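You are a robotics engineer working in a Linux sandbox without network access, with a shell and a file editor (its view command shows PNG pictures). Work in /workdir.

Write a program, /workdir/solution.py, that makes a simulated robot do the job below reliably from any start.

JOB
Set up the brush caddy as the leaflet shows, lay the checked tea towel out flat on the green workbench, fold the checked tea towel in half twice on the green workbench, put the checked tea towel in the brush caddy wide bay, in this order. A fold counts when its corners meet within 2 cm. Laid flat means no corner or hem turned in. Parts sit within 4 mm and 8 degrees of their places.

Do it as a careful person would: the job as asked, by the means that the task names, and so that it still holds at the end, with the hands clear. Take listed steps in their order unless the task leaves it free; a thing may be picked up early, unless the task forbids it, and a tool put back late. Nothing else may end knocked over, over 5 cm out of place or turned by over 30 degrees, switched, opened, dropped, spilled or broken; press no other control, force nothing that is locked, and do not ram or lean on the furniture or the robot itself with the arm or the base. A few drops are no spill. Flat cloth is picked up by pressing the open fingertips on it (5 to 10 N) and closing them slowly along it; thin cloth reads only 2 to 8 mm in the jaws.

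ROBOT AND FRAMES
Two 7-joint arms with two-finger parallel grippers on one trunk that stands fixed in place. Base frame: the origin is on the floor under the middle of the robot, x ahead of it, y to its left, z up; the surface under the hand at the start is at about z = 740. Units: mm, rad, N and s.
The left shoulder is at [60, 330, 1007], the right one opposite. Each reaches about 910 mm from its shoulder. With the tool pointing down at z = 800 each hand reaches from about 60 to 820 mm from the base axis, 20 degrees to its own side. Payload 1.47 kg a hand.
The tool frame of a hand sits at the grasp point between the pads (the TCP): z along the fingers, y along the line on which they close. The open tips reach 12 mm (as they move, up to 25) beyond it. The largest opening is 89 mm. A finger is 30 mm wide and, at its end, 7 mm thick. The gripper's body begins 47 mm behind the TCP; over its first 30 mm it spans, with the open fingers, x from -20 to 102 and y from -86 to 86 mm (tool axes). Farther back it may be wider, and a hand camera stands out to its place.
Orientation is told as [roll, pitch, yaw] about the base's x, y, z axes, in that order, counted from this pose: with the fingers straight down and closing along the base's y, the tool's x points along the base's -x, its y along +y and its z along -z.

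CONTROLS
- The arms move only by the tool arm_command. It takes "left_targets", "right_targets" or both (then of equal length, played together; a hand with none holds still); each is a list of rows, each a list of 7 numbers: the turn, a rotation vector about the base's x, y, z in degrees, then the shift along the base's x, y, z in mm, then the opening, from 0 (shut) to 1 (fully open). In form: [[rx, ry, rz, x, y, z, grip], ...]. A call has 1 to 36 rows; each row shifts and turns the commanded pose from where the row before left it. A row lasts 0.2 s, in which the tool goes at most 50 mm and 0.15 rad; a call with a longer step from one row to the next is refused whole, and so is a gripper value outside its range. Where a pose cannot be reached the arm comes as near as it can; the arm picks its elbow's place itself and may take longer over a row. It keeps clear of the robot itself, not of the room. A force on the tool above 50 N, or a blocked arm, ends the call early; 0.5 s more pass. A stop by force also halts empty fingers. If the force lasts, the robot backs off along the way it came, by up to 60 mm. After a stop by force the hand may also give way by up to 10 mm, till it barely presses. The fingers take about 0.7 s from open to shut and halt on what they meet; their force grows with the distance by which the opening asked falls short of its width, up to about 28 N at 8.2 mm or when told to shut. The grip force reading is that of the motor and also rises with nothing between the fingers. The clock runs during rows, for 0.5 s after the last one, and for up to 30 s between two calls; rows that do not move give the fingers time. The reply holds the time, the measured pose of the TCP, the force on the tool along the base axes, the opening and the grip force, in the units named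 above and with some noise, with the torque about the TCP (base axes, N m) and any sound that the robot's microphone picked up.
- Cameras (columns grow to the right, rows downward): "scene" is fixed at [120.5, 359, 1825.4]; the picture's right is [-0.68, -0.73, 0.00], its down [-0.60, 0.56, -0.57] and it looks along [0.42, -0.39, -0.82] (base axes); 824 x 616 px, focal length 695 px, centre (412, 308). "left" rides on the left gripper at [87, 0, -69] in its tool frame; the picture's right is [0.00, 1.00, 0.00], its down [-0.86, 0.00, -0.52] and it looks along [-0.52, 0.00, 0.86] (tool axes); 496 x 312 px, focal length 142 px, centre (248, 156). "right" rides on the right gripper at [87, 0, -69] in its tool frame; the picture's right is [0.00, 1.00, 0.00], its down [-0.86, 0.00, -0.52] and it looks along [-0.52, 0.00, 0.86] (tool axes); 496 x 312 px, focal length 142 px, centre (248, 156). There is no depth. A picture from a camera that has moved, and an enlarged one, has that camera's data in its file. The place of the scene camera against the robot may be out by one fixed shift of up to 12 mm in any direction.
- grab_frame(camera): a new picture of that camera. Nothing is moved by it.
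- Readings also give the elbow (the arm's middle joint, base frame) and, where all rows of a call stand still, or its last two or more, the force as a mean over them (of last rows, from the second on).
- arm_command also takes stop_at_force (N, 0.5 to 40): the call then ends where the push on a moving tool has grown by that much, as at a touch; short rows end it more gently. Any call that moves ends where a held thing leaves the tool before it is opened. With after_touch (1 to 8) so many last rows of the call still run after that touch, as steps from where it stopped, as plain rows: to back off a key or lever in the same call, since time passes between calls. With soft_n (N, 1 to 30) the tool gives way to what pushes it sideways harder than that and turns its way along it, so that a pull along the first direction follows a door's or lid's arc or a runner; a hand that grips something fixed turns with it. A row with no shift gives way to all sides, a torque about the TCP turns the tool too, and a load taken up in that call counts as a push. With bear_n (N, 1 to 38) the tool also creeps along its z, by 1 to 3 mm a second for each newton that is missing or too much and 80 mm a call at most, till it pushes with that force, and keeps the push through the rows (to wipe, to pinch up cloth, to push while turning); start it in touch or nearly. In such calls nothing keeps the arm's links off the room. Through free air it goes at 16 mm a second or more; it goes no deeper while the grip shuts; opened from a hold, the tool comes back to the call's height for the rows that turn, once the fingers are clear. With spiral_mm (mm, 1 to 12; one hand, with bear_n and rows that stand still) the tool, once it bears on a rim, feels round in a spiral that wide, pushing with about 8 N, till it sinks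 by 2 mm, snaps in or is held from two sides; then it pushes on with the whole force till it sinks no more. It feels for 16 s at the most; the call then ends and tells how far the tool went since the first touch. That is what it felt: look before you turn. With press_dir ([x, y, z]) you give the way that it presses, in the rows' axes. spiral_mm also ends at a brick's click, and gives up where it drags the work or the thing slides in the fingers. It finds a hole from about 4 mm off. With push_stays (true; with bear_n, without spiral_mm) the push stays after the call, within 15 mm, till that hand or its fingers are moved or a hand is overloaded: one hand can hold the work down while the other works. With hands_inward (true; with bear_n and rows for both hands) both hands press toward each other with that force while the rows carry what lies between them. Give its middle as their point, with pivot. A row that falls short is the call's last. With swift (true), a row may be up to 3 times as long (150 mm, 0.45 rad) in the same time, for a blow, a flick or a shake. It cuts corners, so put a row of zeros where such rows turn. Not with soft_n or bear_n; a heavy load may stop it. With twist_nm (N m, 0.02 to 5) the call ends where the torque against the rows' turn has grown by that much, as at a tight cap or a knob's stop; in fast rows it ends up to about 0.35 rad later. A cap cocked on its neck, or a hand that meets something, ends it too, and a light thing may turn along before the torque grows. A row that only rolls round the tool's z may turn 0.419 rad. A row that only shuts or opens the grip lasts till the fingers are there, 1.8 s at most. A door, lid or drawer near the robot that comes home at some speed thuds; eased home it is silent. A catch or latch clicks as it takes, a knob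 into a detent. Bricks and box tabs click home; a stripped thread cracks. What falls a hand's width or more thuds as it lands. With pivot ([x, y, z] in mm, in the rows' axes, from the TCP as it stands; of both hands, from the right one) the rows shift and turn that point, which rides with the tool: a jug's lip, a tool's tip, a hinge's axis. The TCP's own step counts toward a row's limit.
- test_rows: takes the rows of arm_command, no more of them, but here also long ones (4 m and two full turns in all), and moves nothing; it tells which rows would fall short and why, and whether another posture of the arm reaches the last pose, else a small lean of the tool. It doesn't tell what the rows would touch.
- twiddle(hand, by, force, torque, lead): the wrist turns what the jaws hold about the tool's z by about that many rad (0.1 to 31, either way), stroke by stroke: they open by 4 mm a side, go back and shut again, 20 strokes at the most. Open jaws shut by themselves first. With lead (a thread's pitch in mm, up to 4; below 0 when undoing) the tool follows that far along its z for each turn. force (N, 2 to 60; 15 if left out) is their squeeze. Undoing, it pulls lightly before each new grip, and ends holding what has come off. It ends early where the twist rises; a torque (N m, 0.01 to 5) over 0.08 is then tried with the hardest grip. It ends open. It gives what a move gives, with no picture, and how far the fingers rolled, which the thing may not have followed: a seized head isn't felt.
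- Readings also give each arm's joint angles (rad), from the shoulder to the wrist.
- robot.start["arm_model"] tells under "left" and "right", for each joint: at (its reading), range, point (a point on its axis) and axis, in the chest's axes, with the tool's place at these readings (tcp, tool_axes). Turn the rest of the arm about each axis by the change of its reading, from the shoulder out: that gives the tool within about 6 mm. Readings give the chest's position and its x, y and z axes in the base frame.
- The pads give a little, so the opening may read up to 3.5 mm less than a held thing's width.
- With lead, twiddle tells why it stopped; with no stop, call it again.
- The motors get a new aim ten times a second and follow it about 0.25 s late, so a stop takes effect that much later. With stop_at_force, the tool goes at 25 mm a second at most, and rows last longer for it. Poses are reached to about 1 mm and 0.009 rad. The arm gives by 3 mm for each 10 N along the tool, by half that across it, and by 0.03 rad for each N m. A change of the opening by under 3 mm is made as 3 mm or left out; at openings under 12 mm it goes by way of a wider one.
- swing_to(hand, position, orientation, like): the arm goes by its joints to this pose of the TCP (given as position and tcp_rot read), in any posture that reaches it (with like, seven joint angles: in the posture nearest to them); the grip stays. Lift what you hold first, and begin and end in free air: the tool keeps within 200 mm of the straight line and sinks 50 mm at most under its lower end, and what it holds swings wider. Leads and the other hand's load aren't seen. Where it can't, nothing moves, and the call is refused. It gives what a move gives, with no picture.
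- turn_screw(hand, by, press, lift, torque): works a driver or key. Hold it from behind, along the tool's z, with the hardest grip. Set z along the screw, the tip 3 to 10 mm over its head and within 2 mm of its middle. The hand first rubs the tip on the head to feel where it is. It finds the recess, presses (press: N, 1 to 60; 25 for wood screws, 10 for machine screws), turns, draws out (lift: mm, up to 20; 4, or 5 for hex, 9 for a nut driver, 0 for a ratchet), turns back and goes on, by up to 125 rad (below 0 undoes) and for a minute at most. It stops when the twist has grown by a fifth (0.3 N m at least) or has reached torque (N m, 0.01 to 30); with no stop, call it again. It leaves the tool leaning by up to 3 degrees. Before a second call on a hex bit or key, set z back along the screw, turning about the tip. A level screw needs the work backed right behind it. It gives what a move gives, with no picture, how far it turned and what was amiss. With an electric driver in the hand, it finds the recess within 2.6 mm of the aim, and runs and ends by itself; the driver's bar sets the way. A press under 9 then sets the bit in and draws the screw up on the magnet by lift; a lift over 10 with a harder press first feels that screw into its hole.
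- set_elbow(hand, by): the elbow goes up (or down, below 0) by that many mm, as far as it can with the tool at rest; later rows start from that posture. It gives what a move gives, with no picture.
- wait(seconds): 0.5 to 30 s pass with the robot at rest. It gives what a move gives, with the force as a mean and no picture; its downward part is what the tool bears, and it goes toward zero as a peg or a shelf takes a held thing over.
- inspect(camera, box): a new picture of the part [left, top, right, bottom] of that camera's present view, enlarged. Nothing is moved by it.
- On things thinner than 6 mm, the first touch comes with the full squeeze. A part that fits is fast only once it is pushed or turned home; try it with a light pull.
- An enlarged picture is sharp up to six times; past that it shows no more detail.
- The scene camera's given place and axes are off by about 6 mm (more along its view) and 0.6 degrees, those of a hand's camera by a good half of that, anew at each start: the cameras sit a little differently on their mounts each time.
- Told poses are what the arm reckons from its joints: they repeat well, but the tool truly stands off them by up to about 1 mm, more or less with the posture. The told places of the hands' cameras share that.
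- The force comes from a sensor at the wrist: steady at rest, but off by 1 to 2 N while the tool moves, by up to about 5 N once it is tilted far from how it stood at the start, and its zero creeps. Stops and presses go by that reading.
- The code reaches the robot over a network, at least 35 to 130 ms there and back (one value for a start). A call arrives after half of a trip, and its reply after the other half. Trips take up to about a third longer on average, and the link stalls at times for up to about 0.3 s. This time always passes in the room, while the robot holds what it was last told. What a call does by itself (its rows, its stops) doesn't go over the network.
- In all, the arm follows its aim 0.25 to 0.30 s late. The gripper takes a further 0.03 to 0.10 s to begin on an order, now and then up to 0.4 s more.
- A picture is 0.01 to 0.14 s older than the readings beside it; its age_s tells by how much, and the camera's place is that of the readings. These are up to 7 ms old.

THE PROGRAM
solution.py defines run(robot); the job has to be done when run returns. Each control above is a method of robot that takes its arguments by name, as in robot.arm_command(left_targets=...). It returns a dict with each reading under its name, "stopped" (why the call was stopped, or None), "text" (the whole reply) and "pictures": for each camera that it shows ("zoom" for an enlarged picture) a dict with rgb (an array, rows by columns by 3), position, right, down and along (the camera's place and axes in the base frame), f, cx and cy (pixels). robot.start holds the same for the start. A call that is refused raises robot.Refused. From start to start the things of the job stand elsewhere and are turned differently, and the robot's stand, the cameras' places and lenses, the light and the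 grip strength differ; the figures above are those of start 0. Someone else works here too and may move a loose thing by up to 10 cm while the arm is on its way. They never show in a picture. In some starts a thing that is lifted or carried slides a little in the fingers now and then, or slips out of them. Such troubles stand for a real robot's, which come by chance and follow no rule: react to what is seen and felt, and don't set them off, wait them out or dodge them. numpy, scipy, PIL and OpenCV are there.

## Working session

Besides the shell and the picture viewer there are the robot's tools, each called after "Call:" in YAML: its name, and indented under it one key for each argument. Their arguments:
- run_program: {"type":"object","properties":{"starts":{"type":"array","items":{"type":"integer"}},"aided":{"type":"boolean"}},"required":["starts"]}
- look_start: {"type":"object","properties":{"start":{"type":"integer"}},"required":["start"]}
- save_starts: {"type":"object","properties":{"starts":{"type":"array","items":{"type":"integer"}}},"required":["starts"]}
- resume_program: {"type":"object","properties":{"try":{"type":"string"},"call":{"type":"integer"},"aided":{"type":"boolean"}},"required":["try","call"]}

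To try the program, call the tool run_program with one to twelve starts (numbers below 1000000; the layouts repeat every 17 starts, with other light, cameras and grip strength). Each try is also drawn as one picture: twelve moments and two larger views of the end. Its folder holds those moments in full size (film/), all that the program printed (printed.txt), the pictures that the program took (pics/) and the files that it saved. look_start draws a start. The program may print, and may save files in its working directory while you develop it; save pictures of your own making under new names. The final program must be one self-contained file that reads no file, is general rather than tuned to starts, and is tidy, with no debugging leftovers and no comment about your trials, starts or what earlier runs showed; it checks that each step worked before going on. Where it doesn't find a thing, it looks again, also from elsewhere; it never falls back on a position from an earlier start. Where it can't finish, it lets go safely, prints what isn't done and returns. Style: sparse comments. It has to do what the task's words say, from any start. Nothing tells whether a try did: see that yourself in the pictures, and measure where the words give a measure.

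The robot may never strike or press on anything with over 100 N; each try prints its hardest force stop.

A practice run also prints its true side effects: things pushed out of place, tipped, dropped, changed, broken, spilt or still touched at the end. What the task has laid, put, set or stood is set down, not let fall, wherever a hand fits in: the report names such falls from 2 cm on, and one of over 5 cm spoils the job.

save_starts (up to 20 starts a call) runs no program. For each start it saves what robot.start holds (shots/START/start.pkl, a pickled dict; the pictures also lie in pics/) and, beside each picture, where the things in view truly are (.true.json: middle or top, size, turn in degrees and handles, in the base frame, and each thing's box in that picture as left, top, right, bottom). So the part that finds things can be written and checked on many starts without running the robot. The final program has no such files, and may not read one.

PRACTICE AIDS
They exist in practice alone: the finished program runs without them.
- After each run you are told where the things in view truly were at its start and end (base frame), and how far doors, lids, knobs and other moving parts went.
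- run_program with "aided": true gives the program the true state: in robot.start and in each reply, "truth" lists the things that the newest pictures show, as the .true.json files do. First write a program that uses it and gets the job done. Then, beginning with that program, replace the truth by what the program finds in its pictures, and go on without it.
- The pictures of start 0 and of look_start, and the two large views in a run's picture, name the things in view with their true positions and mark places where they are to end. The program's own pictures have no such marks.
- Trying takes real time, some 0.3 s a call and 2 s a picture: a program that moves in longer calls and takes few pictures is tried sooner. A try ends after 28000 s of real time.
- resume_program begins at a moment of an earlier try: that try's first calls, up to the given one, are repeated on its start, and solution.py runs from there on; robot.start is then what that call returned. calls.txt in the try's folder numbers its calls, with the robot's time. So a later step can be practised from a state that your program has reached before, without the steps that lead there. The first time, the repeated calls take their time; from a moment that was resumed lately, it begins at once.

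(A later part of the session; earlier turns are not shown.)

View /workdir/tmp/m.png

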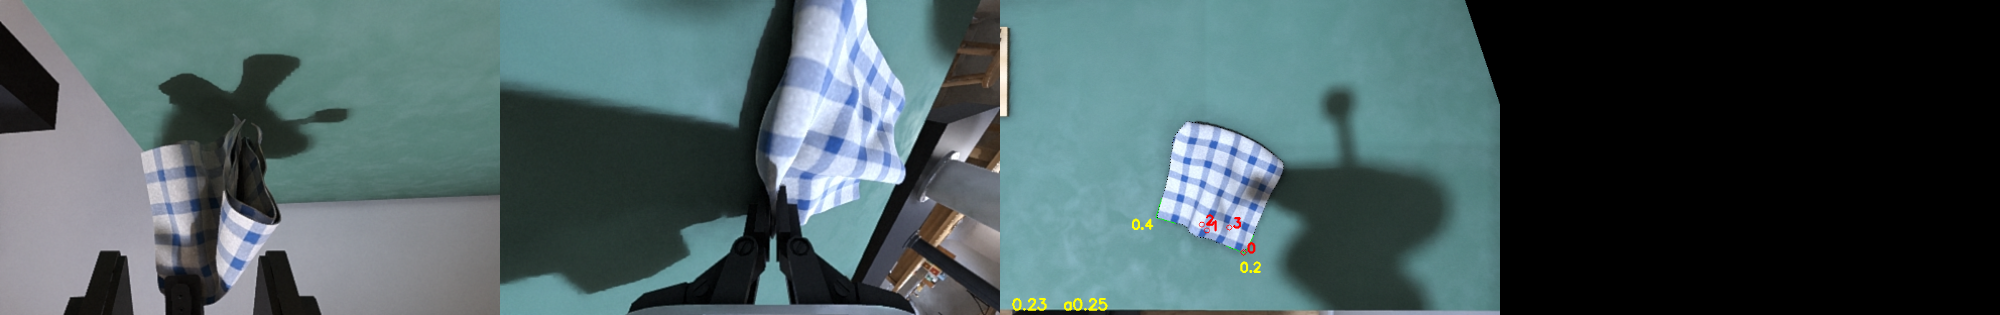

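```bash
cd /workdir; ls; wc -l src/*.py exp/*.py; cat src/00_head.py src/01_dev.py src/20_motion.py
```

```text
build.py
cl.sh
devlib.py
exp
last.sh
lastn.sh
mock.py
mock2.py
montage.py
pics
r.sh
rows.py
runs
seats.py
seq.py
shots
solution.py
src
start0
t_kin.py
tmp
tops.py
tops.sh
    73 src/00_head.py
    65 src/01_dev.py
   143 src/05_view.py
    62 src/10_kin.py
   235 src/20_motion.py
    98 src/30_seen.py
   304 src/35_things.py
    71 src/40_vantage.py
   130 src/45_scene.py
   134 src/50_grasp.py
   287 src/55_assembly.py
    74 src/57_room.py
   161 src/60_towel_seen.py
   333 src/70_towel.py
     8 exp/a1.py
    11 exp/a2.py
    55 exp/base0.py
    14 exp/c2.py
    99 exp/common.py
    20 exp/e1.py
    27 exp/e2.py
    69 exp/f0.py
    19 exp/f1.py
    18 exp/g0.py
    10 exp/g1.py
    40 exp/g2.py
    50 exp/g3.py
    34 exp/h0.py
    14 exp/h1.py
    31 exp/k1.py
    29 exp/k2.py
    45 exp/s1.py
     9 exp/s2.py
    37 exp/t1.py
    20 exp/t10.py
     5 exp/t11.py
    17 exp/t2.py
    32 exp/t3.py
    25 exp/t4.py
    16 exp/t5.py
    25 exp/t6.py
    17 exp/t7.py
    48 exp/t8.py
    12 exp/t9.py
  3026 total
"""Sets up the brush caddy, then spreads, folds and stows the tea towel. Units: mm, degrees, N."""
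import copy

import cv2
import numpy as np
from scipy import ndimage
from scipy.optimize import least_squares
from scipy.spatial.transform import Rotation
from scipy.special import expit

UP = np.array([0.0, 0.0, 1.0])
TOOL_DOWN = np.diag([-1.0, 1.0, -1.0])
FULL_OPENING = 88.8
CAMERA = np.array([87.0, 0.0, -69.0])


class Failed(Exception):
    """A step that did not work."""


def norm(v):
    return float(np.linalg.norm(v))


def unit(v):
    v = np.asarray(v, float)
    return v / max(norm(v), 1e-9)


def at(xy, z):
    return np.array([xy[0], xy[1], z], float)


def heading(v):
    return float(np.degrees(np.arctan2(v[1], v[0])))


def direction(angle):
    return np.array([np.cos(np.radians(angle)), np.sin(np.radians(angle))])


def perp(v):
    return np.array([-v[1], v[0]])


def wrap(angle, period=360.0):
    return (angle + period / 2) % period - period / 2


def turn(axis, angle):
    return cv2.Rodrigues(unit(axis) * np.radians(angle))[0]


def rotvec(R):
    return Rotation.from_matrix(R).as_rotvec()


def tool(yaw, pitch=0.0, roll=0.0):
    """Fingers down, the camera behind them as seen along yaw; pitch swings the tips forward, roll to the left."""
    return turn(UP, yaw) @ turn([0, 1, 0], -pitch) @ turn([1, 0, 0], roll) @ TOOL_DOWN


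def split_pose(R):
    """An orientation as a lean of the fingers from the vertical (rotation vector) and a yaw."""
    axis = np.cross(-UP, R[:, 2])
    lean = unit(axis) * np.arctan2(norm(axis), -R[2, 2])
    return lean, heading(-(cv2.Rodrigues(-lean)[0] @ R)[:, 0])


def join_pose(lean, yaw):
    return cv2.Rodrigues(np.asarray(lean, float))[0] @ tool(yaw)


import time, pickle, json  # DEV
T0 = time.time()  # DEV
LOG = open("log.txt", "a")  # DEV
TRUTH = {}  # DEV
COUNT = [0]  # DEV
def log(*a):  # DEV
    print(*[np.round(x, 1).tolist() if isinstance(x, np.ndarray) else (round(float(x), 2) if isinstance(x, (float, np.floating)) else x) for x in a], file=LOG, flush=True)  # DEV
def log_reply(r, rows, options):  # DEV
    extra = [l for l in r["text"].split("\n") if not l.startswith(("left_", "right_", "chest", "clock", "head")) and "joints allow" not in l]  # DEV
    for h in rows:  # DEV
        s = h.side  # DEV
        log("   .", r["clock"], "rt%d" % (time.time() - T0), s[0], len(rows[h]), r[s + "_position"], "y%.0f l%.0f j3 %.1f" % (split_pose(h.R)[1], np.degrees(norm(split_pose(h.R)[0])), h.q[2]), "F", r[s + "_wrist_force"], "g", r[s + "_opening"], r[s + "_grip_force"], options or "", " | ".join(extra)[:300])  # DEV
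def note_truth(reply, data, camera, rig):  # DEV
    COUNT[0] += 1  # DEV
    if "truth" in reply:  # DEV
        TRUTH["all"] = reply["truth"]  # DEV
        for t in reply["truth"]: TRUTH[t["name"]] = t  # DEV
    with open("views.pkl", "ab") as f:  # DEV
        pickle.dump(dict(n=COUNT[0], camera=camera, data={k: v for k, v in data.items() if k != "rgb"}, truth=reply.get("truth"), clock=rig.reply["clock"], tag=TRUTH.get("tag"), mount=rig.hands[camera].lens.error.copy() if camera in rig.hands else None, state={k: v for k, v in rig.reply.items() if k.startswith(("left_", "right_"))}), f)  # DEV
def true_towel():  # DEV
    t = TRUTH.get("checked tea towel")  # DEV
    if t is None: return None, 0  # DEV
    C = np.array(t["own_corners"])  # DEV
    log("TOWEL", C.astype(int).tolist(), t["lies_open"], t["top_z"], np.linalg.norm(C - np.roll(C, -1, 0), axis=1).round())  # DEV
    return C, t["lies_open"]  # DEV
def draw_cloth(cl, C=None, label="", marks=()):  # DEV
    im = np.uint8(cl.plan.rgb[..., ::-1]).copy(); px = lambda xy: tuple(int(round(a)) for a in (cl.plan.origin - xy[:2])[::-1])  # DEV
    if cl.found:  # DEV
        for p in cl.outline[::4]: cv2.circle(im, px(p), 0, (0, 0, 0), 1)  # DEV
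        for c in cl.corners:  # DEV
            for h in c.hems: cv2.line(im, px(c.tip), px(c.tip + h * 28), (0, 255, 0) if c.score > -0.3 else (0, 128, 255), 1)  # DEV
            cv2.putText(im, "%.1f" % c.score, px(c.tip - c.inward * 22 + [-5, 15]), 0, 0.6, (0, 255, 255), 2)  # DEV
    if C is not None:  # DEV
        for k, c in enumerate(C): cv2.circle(im, px(c), 4, (0, 0, 255), 1); cv2.putText(im, str(k), px(c + [0, -5, 0]), 0, 0.6, (0, 0, 255), 2)  # DEV
    for m in marks: cv2.drawMarker(im, px(m), (255, 0, 255), 0, 14, 2)  # DEV
    cv2.putText(im, label, (5, im.shape[0] - 8), 0, 0.7, (0, 255, 255), 2)  # DEV
    return im  # DEV
SHOTS = [0]  # DEV
def note_cloth(cl, label=""):  # DEV
    C, o = true_towel(); SHOTS[0] += 1  # DEV
    cv2.imwrite("plan%02d.png" % SHOTS[0], np.uint8(cl.plan.rgb[..., ::-1])); json.dump(dict(origin=cl.plan.origin.tolist(), truth=TRUTH.get("checked tea towel"), label=TRUTH.get("label", "")), open("plan%02d.json" % SHOTS[0], "w"))  # DEV
    cv2.imwrite("top%02d.png" % SHOTS[0], draw_cloth(cl, C, "%s %.2f %s" % (TRUTH.get("label", ""), o, label + (" a%.2f" % (cl.area / 87500) if cl.found else ""))))  # DEV
def note_air(self):  # DEV
    self.rig.picture("right"); log("AIR", self.left.p, self.right.p, self.left.opening, self.right.opening); true_towel()  # DEV
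def true_miss(thing):  # DEV
    same = [t for t in TRUTH.get("all") or [] if t["name"].replace(" stencil", "").replace("caddy handle", "handle") == thing.name]  # DEV
    c = thing.centre + (45 * UP if thing.name == "handle" else 0)  # DEV
    if not same: return "?"  # DEV
    t = min(same, key=lambda t: norm(c - t["centre"]))  # DEV
    return "miss %s tilt %s yaw %s" % (np.round(c - t["centre"], 1).tolist(), t.get("tilt"), t.get("yaw"))  # DEV
def note(**k):  # DEV
    with open("notes.pkl", "ab") as f: pickle.dump(dict(n=COUNT[0], **{a: (b.__dict__ if hasattr(b, "__dict__") else b) for a, b in k.items()}), f)  # DEV
def which():  # DEV
    import os  # DEV
    return int(os.getcwd().split("start")[-1])  # DEV
def save_state(scene, room):  # DEV
    d = dict(lens={s: h.lens.__dict__ for s, h in scene.rig.hands.items()}, front=scene.front, left_edge=scene.left_edge, moved=room.moved, things={n: getattr(scene, n) and getattr(scene, n).__dict__ for n in ("caddy", "board", "leaflet")}, calls=None)  # DEV
    pickle.dump(d, open("/workdir/tmp/state_%d.pkl" % which(), "wb")); log("SAVED at clock", scene.rig.reply["clock"])  # DEV
def load_state(robot):  # DEV
    d = pickle.load(open("/workdir/tmp/state_%d.pkl" % which(), "rb")); rig = Rig(robot); scene = Scene(rig); room = Room(scene)  # DEV
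    for s, h in rig.hands.items(): h.lens.__dict__.update(d["lens"][s])  # DEV
    scene.front, scene.left_edge, room.moved, scene.calibrated, scene.surveys = d["front"], d["left_edge"], d["moved"], set(rig.hands.values()), 1  # DEV
    for n, kind in (("caddy", Caddy), ("board", Board), ("leaflet", Leaflet)):  # DEV
        t = d["things"][n]; setattr(scene, n, t and kind(*t["xy"], t["yaw"], t["rise"]))  # DEV
    return rig, scene, room  # DEV
# ---------------------------------------------------------------- motion

class Hand:
    """One arm with its gripper and camera."""

    def __init__(self, rig, side):
        self.rig, self.side = rig, side
        self.chain = Chain(rig.reply, side)
        self.grip = FULL_OPENING if self.opening > 85 else self.opening
        self.grip = 0.0 if self.read("grip_force") > 15 else self.grip  # DEV
        self.lens = Lens()

    def read(self, name):
        return self.rig.reply[f"{self.side}_{name}"]

    @property
    def p(self):
        return np.array(self.read("position"), float)

    @property
    def R(self):
        return Rotation.from_euler("xyz", self.read("tcp_rot")).as_matrix() @ TOOL_DOWN

    @property
    def yaw(self):
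        return split_pose(self.R)[1]

    @property
    def q(self):
        return np.array(self.read("joint angles"), float)

    @property
    def opening(self):
        return float(self.read("opening"))

    @property
    def force(self):
        return np.array(self.rig.reply.get(f"{self.side}_mean force", self.read("wrist_force")), float)

    @property
    def moment(self):
        return np.array(self.read("moment"), float)

    def bearing(self, p):
        return heading(np.asarray(p)[:2] - self.chain.shoulder[:2])

    def reaches(self, p, R):
        return self.chain.solve(np.asarray(p, float), R) is not None

    def leaning(self, p, R, pivot, rise=0.0):
        """The pose leant about a pivot just enough to reach it, and that much higher."""
        axis = at(-perp(direction(self.bearing(pivot))), 0)
        far = norm(pivot[:2] - self.chain.shoulder[:2]) > 450
        for angle in range(0, 67, 3) if far else range(0, -31, -3):
            lean = turn(axis, angle)
            pose = pivot + lean @ (p - pivot), lean @ R
            if self.reaches(*pose) and (not rise or self.reaches(pose[0] + rise * UP, pose[1])):
                break
        return pose

    def pose(self, p, yaw, rise=0.0):
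        """A pose at p with the fingers as nearly down as the arm's reach allows."""
        p = np.asarray(p, float)
        return self.leaning(p, tool(yaw), p, rise)

    def farthest(self, y, z, yaw):
        """The largest x that the hand reaches at y and z."""
        x = 760.0
        while x > 300 and not self.reaches(*self.pose([x, y, z], yaw)):
            x -= 20
        return x

    def allows(self, p, yaw):
        """The yaw nearest to the one given that the wrist can take at p."""
        off = wrap(yaw - self.bearing(p))
        return yaw - off + np.copysign(max(abs(off), 24), off)

    def leg(self, start, end, q, speed, spin):
        """Poses along a straight line, turning the way round that the wrist allows."""
        (p0, R0), (p1, R1) = start, end
        (lean0, yaw0), (lean1, yaw1) = split_pose(R0), split_pose(R1)
        short = wrap(yaw1 - yaw0)
        best = None
        for swing in (short, short - np.copysign(360, short)):
            angle = abs(swing) + np.degrees(norm(lean1 - lean0))
            n = max(1, int(np.ceil(max(norm(p1 - p0) / speed, angle / spin) - 1e-6)))
            poses = [(p0 + (p1 - p0) * s, join_pose(lean0 + (lean1 - lean0) * s, yaw0 + swing * s))
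                     for s in np.arange(1, n + 1) / n]
            now, slack = q, 1.0
            for pose in poses:
                after = self.chain.track(now, *pose)
                now = now if after is None else after
                slack = min(slack, np.pi - 0.09 - np.abs(now[[4, 6]]).max())
            if best is None or slack > max(best[0] + 0.05, -0.02):
                best = slack, poses, now
            if slack > -0.02:
                break
        return best[1], best[2]

    def path(self, *stops, speed=45.0, spin=8.0):
        """The poses, row by row, through the stops: points, or (point, orientation) pairs."""
        poses, q = [(self.p, self.R)], self.chain.posture(self.p, self.R)
        if q is None:
            q = self.q
        q[6] = self.q[6] + wrap(q[6] - self.q[6], 2 * np.pi)
        for stop in stops:
            p, R = stop if isinstance(stop, tuple) else (stop, poses[-1][1])
            more, q = self.leg(poses[-1], (np.asarray(p, float), R), q, speed, spin)
            poses += more
        return poses

    def rows(self, *stops, speed=45.0, spin=8.0, grip=None):
        if grip is not None:
            self.grip = grip
        poses = self.path(*stops, speed=speed, spin=spin)
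        return [self.row(b[0] - a[0], np.degrees(rotvec(b[1] @ a[1].T))) for a, b in zip(poses, poses[1:])]

    def row(self, shift=(0, 0, 0), spin=(0, 0, 0)):
        return [*map(float, spin), *map(float, shift), float(np.clip(self.grip / FULL_OPENING, 0, 1))]

    def play(self, rows, **options):
        return self.rig.play({self: rows}, **options)

    def move(self, *stops, speed=45.0, spin=8.0, grip=None, **options):
        return self.play(self.rows(*stops, speed=speed, spin=spin, grip=grip), **options)

    def travel(self, p, R):
        """Goes to a pose in free air, by a swing of the whole arm where straight rows will not do."""
        self.move((p, R))
        if abs(self.q[2]) > 0.6:
            self.raise_elbow()
        if not self.is_at(p, R):
            self.move((p, R))
        if not self.is_at(p, R):
            self.move(self.leaning(at(self.p, max(self.p[2], BENCH + 280)), self.R, self.p))
            self.swing(*self.leaning(at(p, max(p[2], BENCH + 280)), R, p))
            self.move((p, R))
        if not self.is_at(p, R):
            raise Failed(f"the {self.side} hand did not get to its place")

    def raise_elbow(self):
        try:
            self.rig.reply = self.rig.robot.set_elbow(hand=self.side, by=200)
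        except self.rig.robot.Refused as e:
            log("elbow refused", e)  # DEV
            return
        log_reply(self.rig.reply, {self: []}, {"elbow": self.q.tolist()})  # DEV

    def is_at(self, p, R):
        return norm(self.p - p) < 5 and norm(rotvec(R @ self.R.T)) < 0.06

    def swing(self, p, R, swivel=0.0):
        """Goes through free air into the elbow-up posture for a pose."""
        like = self.chain.solve(p, R, swivel)
        like = self.chain.solve(p, R) if like is None else like
        if like is None:
            return False
        try:
            self.rig.reply = self.rig.robot.swing_to(
                hand=self.side, position=[float(x) for x in p], like=[float(x) for x in like],
                orientation=[float(x) for x in Rotation.from_matrix(R @ TOOL_DOWN).as_euler("xyz")])
        except self.rig.robot.Refused as e:
            log("swing refused", e)  # DEV
            return False
        log_reply(self.rig.reply, {self: []}, {"swing": self.q.tolist()})  # DEV
        return True

    def shift(self, by, speed=45.0, **options):
        n = max(1, int(np.ceil(norm(by) / speed)))
        return self.play([self.row(np.asarray(by, float) / n)] * n, **options)

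    def grip_rows(self, opening, steps=1):
        rows = []
        for self.grip in np.linspace(min(self.grip, self.opening) if opening < self.grip else self.opening,
                                     opening, steps + 1)[1:]:
            rows.append(self.row())
        return rows

    def set_grip(self, opening, steps=1):
        return self.play(self.grip_rows(opening, steps) + [self.row()])

    def picture(self, box=None):
        return self.rig.picture(self.side, box)


class Rig:
    """The robot with its latest readings."""

    def __init__(self, robot):
        self.robot, self.reply = robot, robot.start
        self.left, self.right = Hand(self, "left"), Hand(self, "right")
        self.hands = {"left": self.left, "right": self.right}

    def play(self, rows, **options):
        """Plays the rows of one or both hands; returns why they were cut short, if they were."""
        n = max(len(r) for r in rows.values())
        rows = {hand: r + [hand.row()] * (n - len(r)) for hand, r in rows.items()}
        for i in range(0, n, 36):
            self.reply = self.robot.arm_command(**{f"{h.side}_targets": r[i:i + 36] for h, r in rows.items()}, **options)
            log_reply(self.reply, rows, options)  # DEV
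            if self.reply["stopped"]:
                return self.reply["stopped"]
        return None

    def together(self, *stops, speed=40.0, **options):
        """Takes both hands through stops, each a pair (left, right) of (point, yaw); they lean as their reach needs."""
        hands = self.left, self.right
        rows, poses = {h: [] for h in hands}, [(h.p, h.R) for h in hands]
        now = [(p, split_pose(R)[1]) for p, R in poses]
        for stop in stops:
            pieces = int(np.ceil(max(norm(b[0] - a[0]) for a, b in zip(now, stop)) / (3 * speed) + 1e-6))
            for s in np.arange(1, pieces + 1) / pieces:
                goals = [h.pose(a[0] + s * (b[0] - a[0]), a[1] + s * wrap(b[1] - a[1])) for h, a, b in zip(hands, now, stop)]
                steps = [(b[0] - a[0], np.degrees(rotvec(b[1] @ a[1].T))) for a, b in zip(poses, goals)]
                n = int(np.ceil(max(max(norm(shift) / speed, norm(spin) / 8, 0.5) for shift, spin in steps)))
                for hand, (shift, spin) in zip(hands, steps):
                    rows[hand] += [hand.row(shift / n, spin / n)] * n
                poses = goals
            now = stop
        stopped = self.play(rows, **options)
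        return not stopped and all(norm(h.p - pose[0]) < 15 for h, pose in zip(hands, poses))

    def wait(self, seconds=0.5):
        self.reply = self.robot.wait(seconds=seconds)

    def picture(self, camera, box=None):
        if box is None:
            reply = self.robot.grab_frame(camera=camera)
        else:
            reply = self.robot.inspect(camera=camera, box=[int(b) for b in box])
        data = reply["pictures"][camera if box is None else "zoom"]
        note_truth(reply, data, camera, self)  # DEV
        return View(data, self.hands[camera].lens if camera in self.hands else None)
```

```bash
cd /workdir; cat src/60_towel_seen.py src/70_towel.py
```

```text
# ---------------------------------------------------------------- seeing the towel

class Plan:
    """Pictures laid out on a level plane at 1 mm a pixel; rows run along -x and columns along -y."""

    def __init__(self, views, low, high, z):
        self.origin = np.array(high, float)
        rows, cols = np.ceil(self.origin - low).astype(int)
        self.xy = self.origin - np.stack(np.mgrid[:rows, :cols], -1)
        points = np.concatenate([self.xy, np.full((rows, cols, 1), z)], -1)
        total, weight = np.zeros((rows, cols, 3), np.float32), np.zeros((rows, cols), np.float32)
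        for view in views:
            uv = view.project(points).astype(np.float32)
            border = np.minimum(uv, np.float32([view.width - 1, view.height - 1]) - uv).min(-1)
            w = np.clip(border / 10, 0, 1)
            total += w[..., None] * cv2.remap(view.rgb, uv[..., 0], uv[..., 1], cv2.INTER_LINEAR)
            weight += w
        self.seen = weight > 0.05
        self.rgb = total / np.maximum(weight, 1e-3)[..., None]

    def sample(self, image, xy):
        index = self.origin - np.asarray(xy, float)
        return ndimage.map_coordinates(image, [index[..., 0], index[..., 1]], order=1, mode="nearest")


def disc(radius):
    return cv2.getStructuringElement(cv2.MORPH_ELLIPSE, (2 * radius + 1,) * 2)


def fit_line(points):
    centre = points.mean(0)
    _, s, vt = np.linalg.svd(points - centre, full_matrices=False)
    along = vt[0] * np.sign(vt[0] @ (points[-1] - points[0]))
    return centre, along, s[1] / np.sqrt(len(points))


def crossing(p, u, q, v):
    return p + u * np.linalg.solve(np.array([u, -v]).T, q - p)[0]


class Corner:
    def __init__(self, tip, hems, score):
        self.tip, self.hems, self.score = tip, hems, score
        self.inward = unit(hems[0] + hems[1])


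class Cloth:
    """The towel as seen from above: its outline and the corners that lie free."""

    def __init__(self, plan, allowed):
        self.plan = plan
        green, self.blue = chroma(cv2.GaussianBlur(plan.rgb, (0, 0), 0.8))
        allowed = allowed & plan.seen
        bench = allowed & (green > 0.6 * np.percentile(green[allowed], 70))
        level, cast = np.median(green[bench]), np.median(self.blue[bench])
        self.grey = np.log(cv2.GaussianBlur(plan.rgb[..., 0], (0, 0), 0.8) + 6)
        checks = self.blue - ndimage.median_filter(self.blue[::4, ::4], 9).repeat(4, 0).repeat(4, 1)[
            :green.shape[0], :green.shape[1]] > 0.22
        mask = allowed & (green < 0.42 * level) & (self.blue > cast - 0.75)
        mask = cv2.morphologyEx(np.uint8(mask), cv2.MORPH_OPEN, disc(2))
        labels, n = ndimage.label(cv2.morphologyEx(mask, cv2.MORPH_CLOSE, disc(2)))
        votes = np.bincount(labels[checks & (ndimage.binary_erosion(mask, iterations=3))], minlength=n + 1)
        votes[0] = 0
        self.found = votes.max() > 150
        if not self.found:
            return
        self.mask = ndimage.binary_fill_holes(labels == votes.argmax())
        self.area = float(self.mask.sum())
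        self.centre = plan.xy[self.mask].mean(0)
        self.outline = self.trace()
        self.corners = self.find_corners()

    def trace(self):
        """The outline, anticlockwise, a point each millimetre."""
        contour = max(cv2.findContours(np.uint8(self.mask), cv2.RETR_EXTERNAL, cv2.CHAIN_APPROX_NONE)[0], key=len)
        points = ndimage.gaussian_filter1d(self.plan.origin - contour[:, 0, ::-1], 1.5, axis=0, mode="wrap")
        if cv2.contourArea(np.float32(points), True) < 0:
            points = points[::-1]
        points = np.vstack([points, points[:1]])
        run = np.r_[0, np.cumsum(np.linalg.norm(np.diff(points, axis=0), axis=1))]
        steps = np.arange(0, run[-1], 1.0)
        return np.stack([np.interp(steps, run, points[:, 0]), np.interp(steps, run, points[:, 1])], 1)

    def weave(self, tip, hems, size=30):
        """How well the checks near a corner run along its two hems, from -1 to 1."""
        a, b = np.mgrid[3:size + 3, 3:size + 3]
        patch = self.plan.sample(self.grey, tip + a[..., None] * hems[0] + b[..., None] * hems[1])
        slope = np.gradient(patch, axis=0) + 1j * np.gradient(patch, axis=1)
        return float(np.real(slope ** 4 / (np.abs(slope) ** 2 + 1e-9)).sum() / (np.abs(slope) ** 2).sum())

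    def find_corners(self):
        line, n = self.outline, len(self.outline)
        before, after = line - np.roll(line, 12, 0), np.roll(line, -12, 0) - line
        bend = np.degrees(np.arctan2(before[:, 0] * after[:, 1] - before[:, 1] * after[:, 0], (before * after).sum(1)))
        corners = []
        for i in np.flatnonzero((bend > 50) & (bend == ndimage.maximum_filter1d(bend, 25, mode="wrap"))):
            (p, u, e0), (q, v, e1) = (fit_line(line[(i + s * np.arange(4, 30)) % n]) for s in (1, -1))
            angle = np.degrees(np.arccos(u @ v))
            if not 45 < angle < 130:
                continue
            tip = crossing(p, u, q, v)
            score = self.weave(tip, (u, v)) - abs(angle - 90) / 70 - 0.2 * (e0 + e1) - max(0, norm(tip - line[i]) - 3) / 12
            corners.append(Corner(tip if norm(tip - line[i]) < 6 else line[i], (u, v), score))
        return sorted(corners, key=lambda c: -c.score)

    def corner_near(self, xy, within):
        near = [c for c in self.corners if norm(c.tip - xy) < within]
        return max(near, key=lambda c: c.score - norm(c.tip - xy) / (2 * within)) if near else None

    def point(self, way):
        """The tip that lies farthest that way, and the direction from it into the cloth."""
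        tip = self.outline[np.argmax(self.outline @ way)]
        corner = self.corner_near(tip, 12)
        if corner and corner.score > -0.4:
            return corner.tip, corner.inward
        return tip, unit(self.plan.xy[self.mask & (np.linalg.norm(self.plan.xy - tip, axis=-1) < 45)].mean(0) - tip)

    def box(self):
        """The middle, the long direction (to the left), the length and the width of the rectangle round it."""
        centre, size, angle = cv2.minAreaRect(np.float32(self.outline))
        along = direction(angle + 90 * (size[1] > size[0]))
        return np.array(centre), along * np.sign(along[1]), max(size), min(size)

    def quad(self):
        """The four lines that fit the outline, as their crossings: far left, near left, near right, far right."""
        n = len(self.outline)
        ends = [np.argmax(self.outline @ direction(heading(self.box()[1]) % 90 // 45 * -90 + heading(self.box()[1]) % 90 + a))
                for a in (45, 135, 225, 315)]
        sides = []
        for a, b in zip(ends, np.roll(ends, -1)):
            length = max((b - a) % n, 10)
            sides.append(fit_line(self.outline[(a + np.arange(length // 10, length - length // 10)) % n])[:2])
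        return np.array([crossing(*sides[k - 1], *sides[k]) if abs(sides[k - 1][1] @ sides[k][1]) < 0.9 else self.outline[ends[k]]
                         for k in range(4)])

    @property
    def axes(self):
        """The directions of the weave: the one that is nearest to ahead, and the one to its left."""
        slope = (np.gradient(self.grey, axis=0) + 1j * np.gradient(self.grey, axis=1))[ndimage.binary_erosion(self.mask, iterations=4)]
        ahead = direction(np.degrees(np.angle((slope ** 4 / (np.abs(slope) ** 2 + 1e-9)).sum())) / 4)
        return ahead, perp(ahead)

    def four(self):
        """The likeliest corners of a towel that lies open: far left, near left, near right, far right."""
        corners = []
        for angle in heading(self.axes[0]) + np.array([45, 135, 225, 315]):
            way = direction(angle)
            tip, inward = self.point(way)
            near = [c for c in self.corners if c.score > -0.5 and (tip - c.tip) @ way < 35 and c.inward @ way < -0.5
                    and unit(c.tip - self.centre) @ way > 0.9]
            corners.append(near[0] if near else Corner(tip, [inward] * 2, -1.0))
        return corners

    def gap(self, xy):
        return float(np.linalg.norm(self.outline - xy, axis=1).min())

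    def farthest_from(self, xy):
        return self.outline[np.argmax(np.linalg.norm(self.outline - xy, axis=1))]



# ---------------------------------------------------------------- handling the towel

SIZE = 300.0
WIDTH, LENGTH = 300.0, 312.0
LOW = BENCH + 26
DOWN = [0, 0, -1]


class Towel:
    """Works in the free part of the bench, between the caddy and the right wall."""

    def __init__(self, scene):
        self.scene, self.rig, self.left, self.right = scene, scene.rig, scene.rig.left, scene.rig.right
        self.wall, self.back = scene.left_edge - 1190, scene.front + 400
        if scene.leaflet:
            edge = scene.leaflet.point(grid(0, np.linspace(-210, 210, 22), 0))
            self.back = np.min(edge[(edge[:, 1] < Room.SIDE) & (edge[:, 1] > -620), 0], initial=scene.front + 600)
        self.home = np.array([max(scene.front + 25, np.clip(self.back - 360, 262, 285)), Room.SIDE - 55])
        log("SITE", self.home, self.back)  # DEV

    def look(self, xy=None, height=450, yaw=180):
        hand, scene = self.right, self.scene
        centre = self.home + [150, -220] if xy is None else xy
        self.rise(hand, 150)
        hand.grip = FULL_OPENING
        hand.travel(*eye_at(at(centre, BENCH + height), tool(yaw, -13)))
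        plan = Plan(panorama(hand), (scene.front - 10, self.wall + 15), (self.home[0] + 440, Room.SIDE + 10), BENCH + 2)
        cloth = Cloth(plan, (plan.xy[..., 0] > scene.front + 2) & ~np.any([t.covers(plan.xy, 3) for t in scene.furniture()], 0))
        note_cloth(cloth)  # DEV
        if not cloth.found:
            raise Failed("the towel is not to be seen")
        return cloth

    def rise(self, hand, height):
        if hand.p[2] < BENCH + height - 5:
            hand.move(hand.leaning(at(hand.p, BENCH + height), hand.R, hand.p))

    def stance(self, hand, places, yaws, opening):
        """An orientation with the fingertips level with each other, in which the hand can work at the places."""
        blocks, points = self.scene.obstacles(), gripper(opening)
        for pitch in sorted(range(-45, 46, 3), key=abs):
            for yaw in yaws:
                R = tool(hand.allows(places[0], yaw), pitch)
                if all(clearance(at(xy, LOW) + points @ R.T, blocks) > 5 and hand.reaches(at(xy, LOW - 8), R)
                       and hand.reaches(at(xy, LOW + 40), R) for xy in places):
                    return R
        raise Failed("the towel is out of reach")

    def hover(self, hand, xy, R, opening):
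        self.rise(hand, 125)
        hand.grip = opening
        above = hand.leaning(at(xy, LOW + 100), R, at(xy, LOW + 100))
        carry(hand, above, self.scene.obstacles())
        if hand is self.right and not -0.1 < hand.q[2] < 0.8:
            hand.swing(*above, 0.4)

    def touch(self, hand, xy, R, height=12):
        if hand.move((at(xy, LOW + height), R)) or norm(hand.p[:2] - xy) > 8:
            raise Failed("the hand did not get to the towel")
        hand.shift([0, 0, -height - 22], stop_at_force=2.5)

    def pinch(self, hand, xy, yaw, inward, opening=36, force=5, height=12):
        """Gathers a ridge between the fingertips; a narrow, light pinch takes the top layer alone."""
        R = self.stance(hand, [xy, xy + 15 * inward], [yaw], opening)
        self.hover(hand, xy, R, opening)
        xy = xy + inward * min(np.degrees(norm(split_pose(R)[0])), 7)
        for n in range(3):
            hand.grip = min(opening + 10 * n, FULL_OPENING)
            self.touch(hand, xy + 4 * n * inward, R, height)
            hand.play([hand.row()] * 2 + hand.grip_rows(0, int(hand.grip / 7.2)) + [hand.row()], bear_n=force + 1.5 * n, press_dir=DOWN)
            log("PINCH", hand.side, xy, split_pose(R)[1], np.degrees(norm(split_pose(R)[0])), hand.opening, hand.read("grip_force"), hand.p[2])  # DEV
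            hand.shift(12 * UP)
            if hand.opening > 1.4:
                return
            hand.set_grip(min(opening + 10 * n + 10, FULL_OPENING))
        raise Failed("the fingers missed the towel")

    def pinch_corner(self, hand, tip, inward, height=12):
        self.pinch(hand, tip + 24 * inward, heading(-inward), inward, height=height)

    def release(self, *hands, smooth=False, opening=36):
        """Sets the pinches down; the opening fingers may smooth them out."""
        for hand in hands if smooth else ():
            hand.shift([0, 0, LOW - 8 - hand.p[2]], speed=20, stop_at_force=2.5)
            hand.play([hand.row()] + hand.grip_rows(opening, 4) + [hand.row()], bear_n=3, press_dir=DOWN)
        self.rig.play({h: h.grip_rows(opening, 1 if smooth else 3) + h.rows(h.p + 20 * UP, h.pose(h.p + 100 * UP, h.yaw))
                       for h in hands})

    def park_left(self):
        hand = self.left
        if hand.p[1] < 0:
            hand.move(hand.pose(at(hand.p, max(hand.p[2], BENCH + 250)), hand.yaw))
            hand.travel(*hand.pose([400, 40, BENCH + 320], 110))

    def shake(self, hands, times=3, by=110):
        self.rig.play({h: [h.row([0, 0, by]), h.row([0, 0, -by])] * times + [h.row()] * 3 for h in hands}, swift=True)

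    def check_hold(self, *hands):
        if any(hand.opening < 0.5 for hand in hands):
            raise Failed("the towel slipped out")

    def pair(self, span, ahead, height, yaw):
        """Places for both hands, ahead of the towel's near hem."""
        x, y = self.home + [ahead, -18]
        return (at((x, y), BENCH + height), 180 - yaw), (at((x, y - span), BENCH + height), 180 + yaw)

    def lift(self, stop):
        left, right = self.left, self.right
        apart = unit(at(right.p - left.p, 0))
        if not self.rig.together([(h.p + 110 * UP + s * 8 * apart, h.yaw) for h, s in ((left, 1), (right, -1))], stop):
            raise Failed("the hands did not get to their places")
        self.check_hold(left, right)

    def stretch(self):
        """Draws what both hands hold taut along y; returns the span."""
        left, right = self.left, self.right
        self.rig.play({left: left.rows(left.pose(left.p, left.yaw, 125)),
                       right: right.rows((right.p, right.pose(right.p - [0, 70, 0], right.yaw, 125)[1]))})
        if not right.shift([0, -100, 0], speed=20, stop_at_force=3):
            raise Failed("the towel slipped out")
        right.shift([0, 8, 0])
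        log("SPAN", norm(left.p - right.p))  # DEV
        return norm(left.p - right.p)

    def lay_kite(self, corner):
        """Hangs the towel from one corner and lays it out with that corner where the left hand can take it."""
        hand = self.right
        self.pinch_corner(hand, corner.tip, corner.inward, 35)
        way, end = direction(100), self.home + [75, -25]
        hand.move(at(hand.p, BENCH + 200), hand.pose(at(end - 330 * way, BENCH + 440), 105, 125))
        self.check_hold(hand)
        self.shake([hand])
        hand.move(hand.pose(at(end - 420 * way, BENCH + 430), 105), hand.pose(at(end - 370 * way, BENCH + 385), 105),
                  hand.pose(at(end - 30 * way, LOW + 25), 105), hand.pose(at(end, LOW + 4), 105), speed=40)
        self.release(hand, smooth=True)

    def lay_triangle(self, cloth):
        """Hangs the kite from its head and its tail, and lays it down with its side corners toward the robot."""
        head, inward = cloth.point(direction(100))
        tail, back = cloth.point(unit(cloth.farthest_from(head) - head))
        log("KITE", head, tail, norm(tail - head))  # DEV
        self.pinch_corner(self.right, tail, back)
        self.pinch(self.left, head + 24 * inward, float(np.clip(heading(-inward) % 360, 85, 120)), inward)
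        span = 365
        self.lift(self.pair(span, 90, 300, 90))
        self.rig.play({hand: hand.rows(hand.pose(hand.p, hand.yaw, 125)) for hand in (self.left, self.right)})
        self.shake([self.left, self.right])
        note_air(self)  # DEV
        self.rig.together(self.pair(span, 20, 270, 90), self.pair(span, 225, 65, 90), self.pair(span, 250, 36, 90))
        self.release(self.right)

    def take_side_corner(self):
        a = self.left.p[:2]
        cloth = self.look(a + [-90, -250], 330, 215)
        tip, inward = cloth.point(unit(perp(cloth.farthest_from(a) - a)) * -1)
        if not 200 < norm(tip - a) < 320:
            raise Failed("no corner came free")
        self.pinch_corner(self.right, tip, inward)

    def take_corners(self, left, right):
        self.pinch_corner(self.right, right.tip, right.inward)
        self.pinch_corner(self.left, left.tip, left.inward)

    def take_far_corners(self, left, right):
        """Pinches them along the far hem, which lets the left hand lean out."""
        across = unit(right.tip - left.tip)
        for hand, corner, way in ((self.right, right, across), (self.left, left, -across)):
            self.pinch(hand, corner.tip + 22 * corner.inward - 11 * perp(across), heading(way), -way, 40)

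    def stroke(self, hand, corner, tip, inward):
        """Where a hand begins and ends when it drags a corner to a new tip and direction."""
        start, end = corner.tip + 34 * corner.inward, tip + 34 * inward
        yaws = sorted((heading(corner.inward) + side for side in (-90, 90)), key=lambda yaw: abs(wrap(yaw - hand.bearing(start) + 180)))
        R = self.stance(hand, [start, end, end - 24 * inward], yaws, 48)
        goal = turn(UP, np.clip(wrap(heading(inward) - heading(corner.inward)), -40, 40)) @ R
        return start, R, end, goal if hand.reaches(at(end - 24 * inward, LOW), goal) else R, inward

    def smooth(self, strokes):
        """Drags corners to their places and strokes them out: one finger holds the cloth while the other opens."""
        for hand, (start, R, *_) in strokes.items():
            self.hover(hand, start, R, 0)
            self.touch(hand, start, R, 25)
        n = max(len(hand.path((at(end, hand.p[2]), R), speed=10, spin=5)) for hand, (_, _, end, R, _) in strokes.items())
        rows = {}
        for hand, (_, _, end, R, inward) in strokes.items():
            rows[hand] = [hand.row()] + [hand.row(at(end - hand.p[:2], 0) / n, np.degrees(rotvec(R @ hand.R.T)) / n)] * n
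            outward = -at(unit(R[:2, 1]), 0) * np.sign(R[:2, 1] @ inward)
            for hand.grip in np.linspace(0, 48, 7)[1:]:
                rows[hand].append(hand.row(4 * outward))
            rows[hand] += [hand.row()] * 2
        self.rig.play(rows, bear_n=4, press_dir=DOWN)
        self.rig.play({h: h.rows(h.p + 25 * UP, h.pose(h.p + 100 * UP, h.yaw)) for h in strokes})
        self.park_left()

    def smooth_hem(self, cloth, far):
        """Draws the far or the near hem out to the towel's full size."""
        corners, (ahead, aside) = cloth.four(), cloth.axes
        ends, others, out = (corners[::3], corners[1:3], ahead) if far else (corners[1:3], corners[::3], -ahead)
        depth = max(np.mean([c.tip @ out for c in others]) + LENGTH, *(c.tip @ out for c in ends)) + 4
        middle, jobs = np.mean([c.tip @ aside for c in corners]), []
        for corner, side in zip(ends, (aside, -aside)):
            goal = depth * out + max(middle * (side @ aside) + WIDTH / 2 + 7, corner.tip @ side) * side
            goal[0] = np.clip(goal[0], min(corner.tip[0], max(self.scene.front + 10, 240)),
                              max(corner.tip[0], min(self.back - 35, self.home[0] + 325)))
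            jobs.append((corner, goal, -unit(side + out)))
            log("SMOOTH", far, corner.tip, goal, corner.score)  # DEV
        try:
            strokes = [{self.right: self.stroke(self.right, *jobs[1]), self.left: self.stroke(self.left, *jobs[0])}]
        except Failed:
            strokes = [{self.right: self.stroke(self.right, *job)} for job in jobs]
        for stroke in strokes:
            self.smooth(stroke)

    def flap(self, corner):
        """Lifts a corner that is turned under, so that it falls open, and lays it back."""
        hand, inward = self.right, corner.inward
        xy = corner.tip + 34 * inward
        R = self.stance(hand, [xy, xy - 30 * inward], [heading(inward) + 90, heading(inward) - 90], 36)
        self.pinch(hand, xy, split_pose(R)[1], inward)
        hand.move(at(xy + 20 * inward, LOW + 70), at(xy - 25 * inward, LOW + 85), speed=25)
        self.shake([hand], 2, 25)
        hand.move(at(xy - 15 * inward, LOW + 55), at(xy + 35 * inward, LOW + 4), speed=20)
        self.release(hand, smooth=True)

    def hang(self, yaw=65):
        self.lift(self.pair(225, 120, 345, yaw))
        span = self.stretch()
        self.shake([self.left, self.right])
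        self.check_hold(self.left, self.right)
        note_air(self)  # DEV
        return span

    def lay_toward(self, span, yaws=(65, 55, 50)):
        """Lays the hanging towel out with the held hem near the robot."""
        room = min(self.left.farthest(self.home[1] - 18, BENCH + 320, 180 - yaws[0]), self.back - 25, self.home[0] + 340) - self.home[0]
        log("ROOM", room)  # DEV
        self.rig.together(self.pair(span, room, 325, yaws[0]), self.pair(span, 50, 50, yaws[1]), self.pair(span, 16, 32, yaws[2]))
        self.release(self.right, self.left, smooth=True)
        self.park_left()

    def lay_away(self, span):
        """Lays it out with the free hem near the robot."""
        start = max(self.scene.front + 15 - self.home[0], -35)
        end = min(self.left.farthest(self.home[1] - 18, BENCH + 30, 90), self.back - 50, self.home[0] + start + 315) - self.home[0]
        log("ROOM", start, end)  # DEV
        self.rig.together(self.pair(span, start, 315, 90), self.pair(span, end - 34, max(345 + start - end, 50), 90), self.pair(span, end, 32, 90))
        self.release(self.right, self.left, smooth=True)
        self.park_left()

    def fold_across(self, corners):
        """Lifts the towel by the middles of its side hems and lays both halves down together."""
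        left, right = (corners[0] + corners[1]) / 2, (corners[2] + corners[3]) / 2
        across = unit(right - left)
        self.pinch(self.right, right - 17 * across, heading(across), -across, 42, 6)
        self.pinch(self.left, left + 17 * across, heading(-across), across, 42, 6)
        self.lift(self.pair(norm(right - left) - 60, 190, 205, 90))
        span = self.stretch()
        note_air(self)  # DEV
        if TRUTH.get("shake"): self.shake([self.left, self.right], 3, 60); note_air(self)  # DEV
        self.rig.together(self.pair(span, 215, 185, 90), self.pair(span, 65, 45, 90), self.pair(span, 45, 30, 90), speed=30)
        self.release(self.right, self.left)
        self.park_left()

    def fold_along(self, cloth):
        """Lifts the strip by its middle and lays both halves down together."""
        hand = self.right
        centre, along, _, _ = cloth.box()
        self.pinch(hand, centre - 10 * along, heading(perp(along)), np.zeros(2), FULL_OPENING, 10, 20)
        end, R = self.home + [130, -195], tool(180)
        hand.move(at(hand.p, BENCH + 225), (at(end - [0, 250], BENCH + 225), R), speed=25)
        self.check_hold(hand)
        note_air(self)  # DEV
        hand.move(*[at(end - [0, back], BENCH + TIP + height) for back, height in ((250, 190), (230, 145), (120, 100), (30, 40), (0, 12))],
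                  (at(end, BENCH + 8) - TIP * tool(180, 0, -15)[:, 2], tool(180, 0, -15)), speed=20)
        hand.set_grip(24, 3)
        hand.move(hand.p - 25 * hand.R[:, 2], hand.p + 100 * UP, speed=25)

    def scoop(self, hand, edge, inward, depth=70):
        """Gathers all layers from an edge: the outer finger sweeps in while the inner one stands on the cloth."""
        opening = depth + 6
        xy = edge + inward * (opening / 2 - 6)
        R = turn(at(perp(inward), 0), -3) @ tool(heading(inward) - 90 + 180 * self.flipped())
        self.hover(hand, xy, R, opening)
        self.touch(hand, xy, R, 20)
        rows = [hand.row()] * 2
        for hand.grip in np.linspace(opening, 14, 13)[1:]:
            rows.append(hand.row(at(inward, 0) * (opening - 14) / 24))
        hand.play(rows + hand.grip_rows(0) + [hand.row()] * 2, bear_n=12, press_dir=DOWN)
        log("SCOOP", hand.opening, hand.p)  # DEV

    def flipped(self):
        return direction(self.scene.caddy.yaw)[1] > 0

    def stow(self, cloth):
        """Carries the folded towel by its near edge and lays it in the wide bay."""
        hand, caddy = self.right, self.scene.caddy
        corners = cloth.quad()
        inward = unit(perp(corners[2] - corners[1]))
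        self.scoop(hand, (corners[1] + corners[2]) / 2, inward)
        bay, away = caddy.point([Caddy.BAY, 0, 0])[:2], direction(caddy.yaw + 90 + 180 * self.flipped())
        R, floor = tool(caddy.yaw), BENCH + Caddy.FLOOR + TIP
        hand.move(at(hand.p, BENCH + 200), hand.leaning(at(hand.p, BENCH + 330), hand.R, hand.p), speed=25)
        self.check_hold(hand)
        hand.move(hand.leaning(at(bay + 60 * away, BENCH + 330), R, at(bay, BENCH + 330)), (at(bay + 72 * away, floor + 150), R), speed=20)
        self.rig.wait(1.5)
        self.check_hold(hand)
        note_air(self)  # DEV
        hand.move(at(bay + 72 * away, floor + 125), at(bay + 55 * away, floor + 90), at(bay - 8 * away, floor + 26), at(bay - 18 * away, floor + 14), speed=15)
        hand.shift([0, 0, -25], stop_at_force=2.5)
        rows = [hand.row()]
        for hand.grip in np.linspace(14, 60, 7)[1:]:
            rows.append(hand.row(at(-away, 0) * 3.8))
        hand.play(rows + [hand.row()], bear_n=4, press_dir=DOWN)
        hand.move(hand.p + 30 * UP, hand.p + 220 * UP, speed=30)

    def let_go(self):
        holding = [hand for hand in (self.right, self.left) if hand.grip == 0 and hand.opening > 0.5]
        for hand in (self.right, self.left):
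            if hand not in holding:
                hand.set_grip(36)
                self.rise(hand, 150)
        if holding == [self.right]:
            self.park_left()
        if len(holding) == 2:
            self.rig.together(*[[(at(hand.p, z), hand.yaw) for hand in (self.left, self.right)] for z in (LOW + 15,)])
        elif holding:
            hand = holding[0]
            hand.move(hand.pose(at(self.home + [70, -90], max(hand.p[2], LOW + 60)), hand.yaw), hand.pose(at(self.home + [70, -90], LOW + 25), hand.yaw))
        if holding:
            self.release(*holding)
        self.park_left()
```

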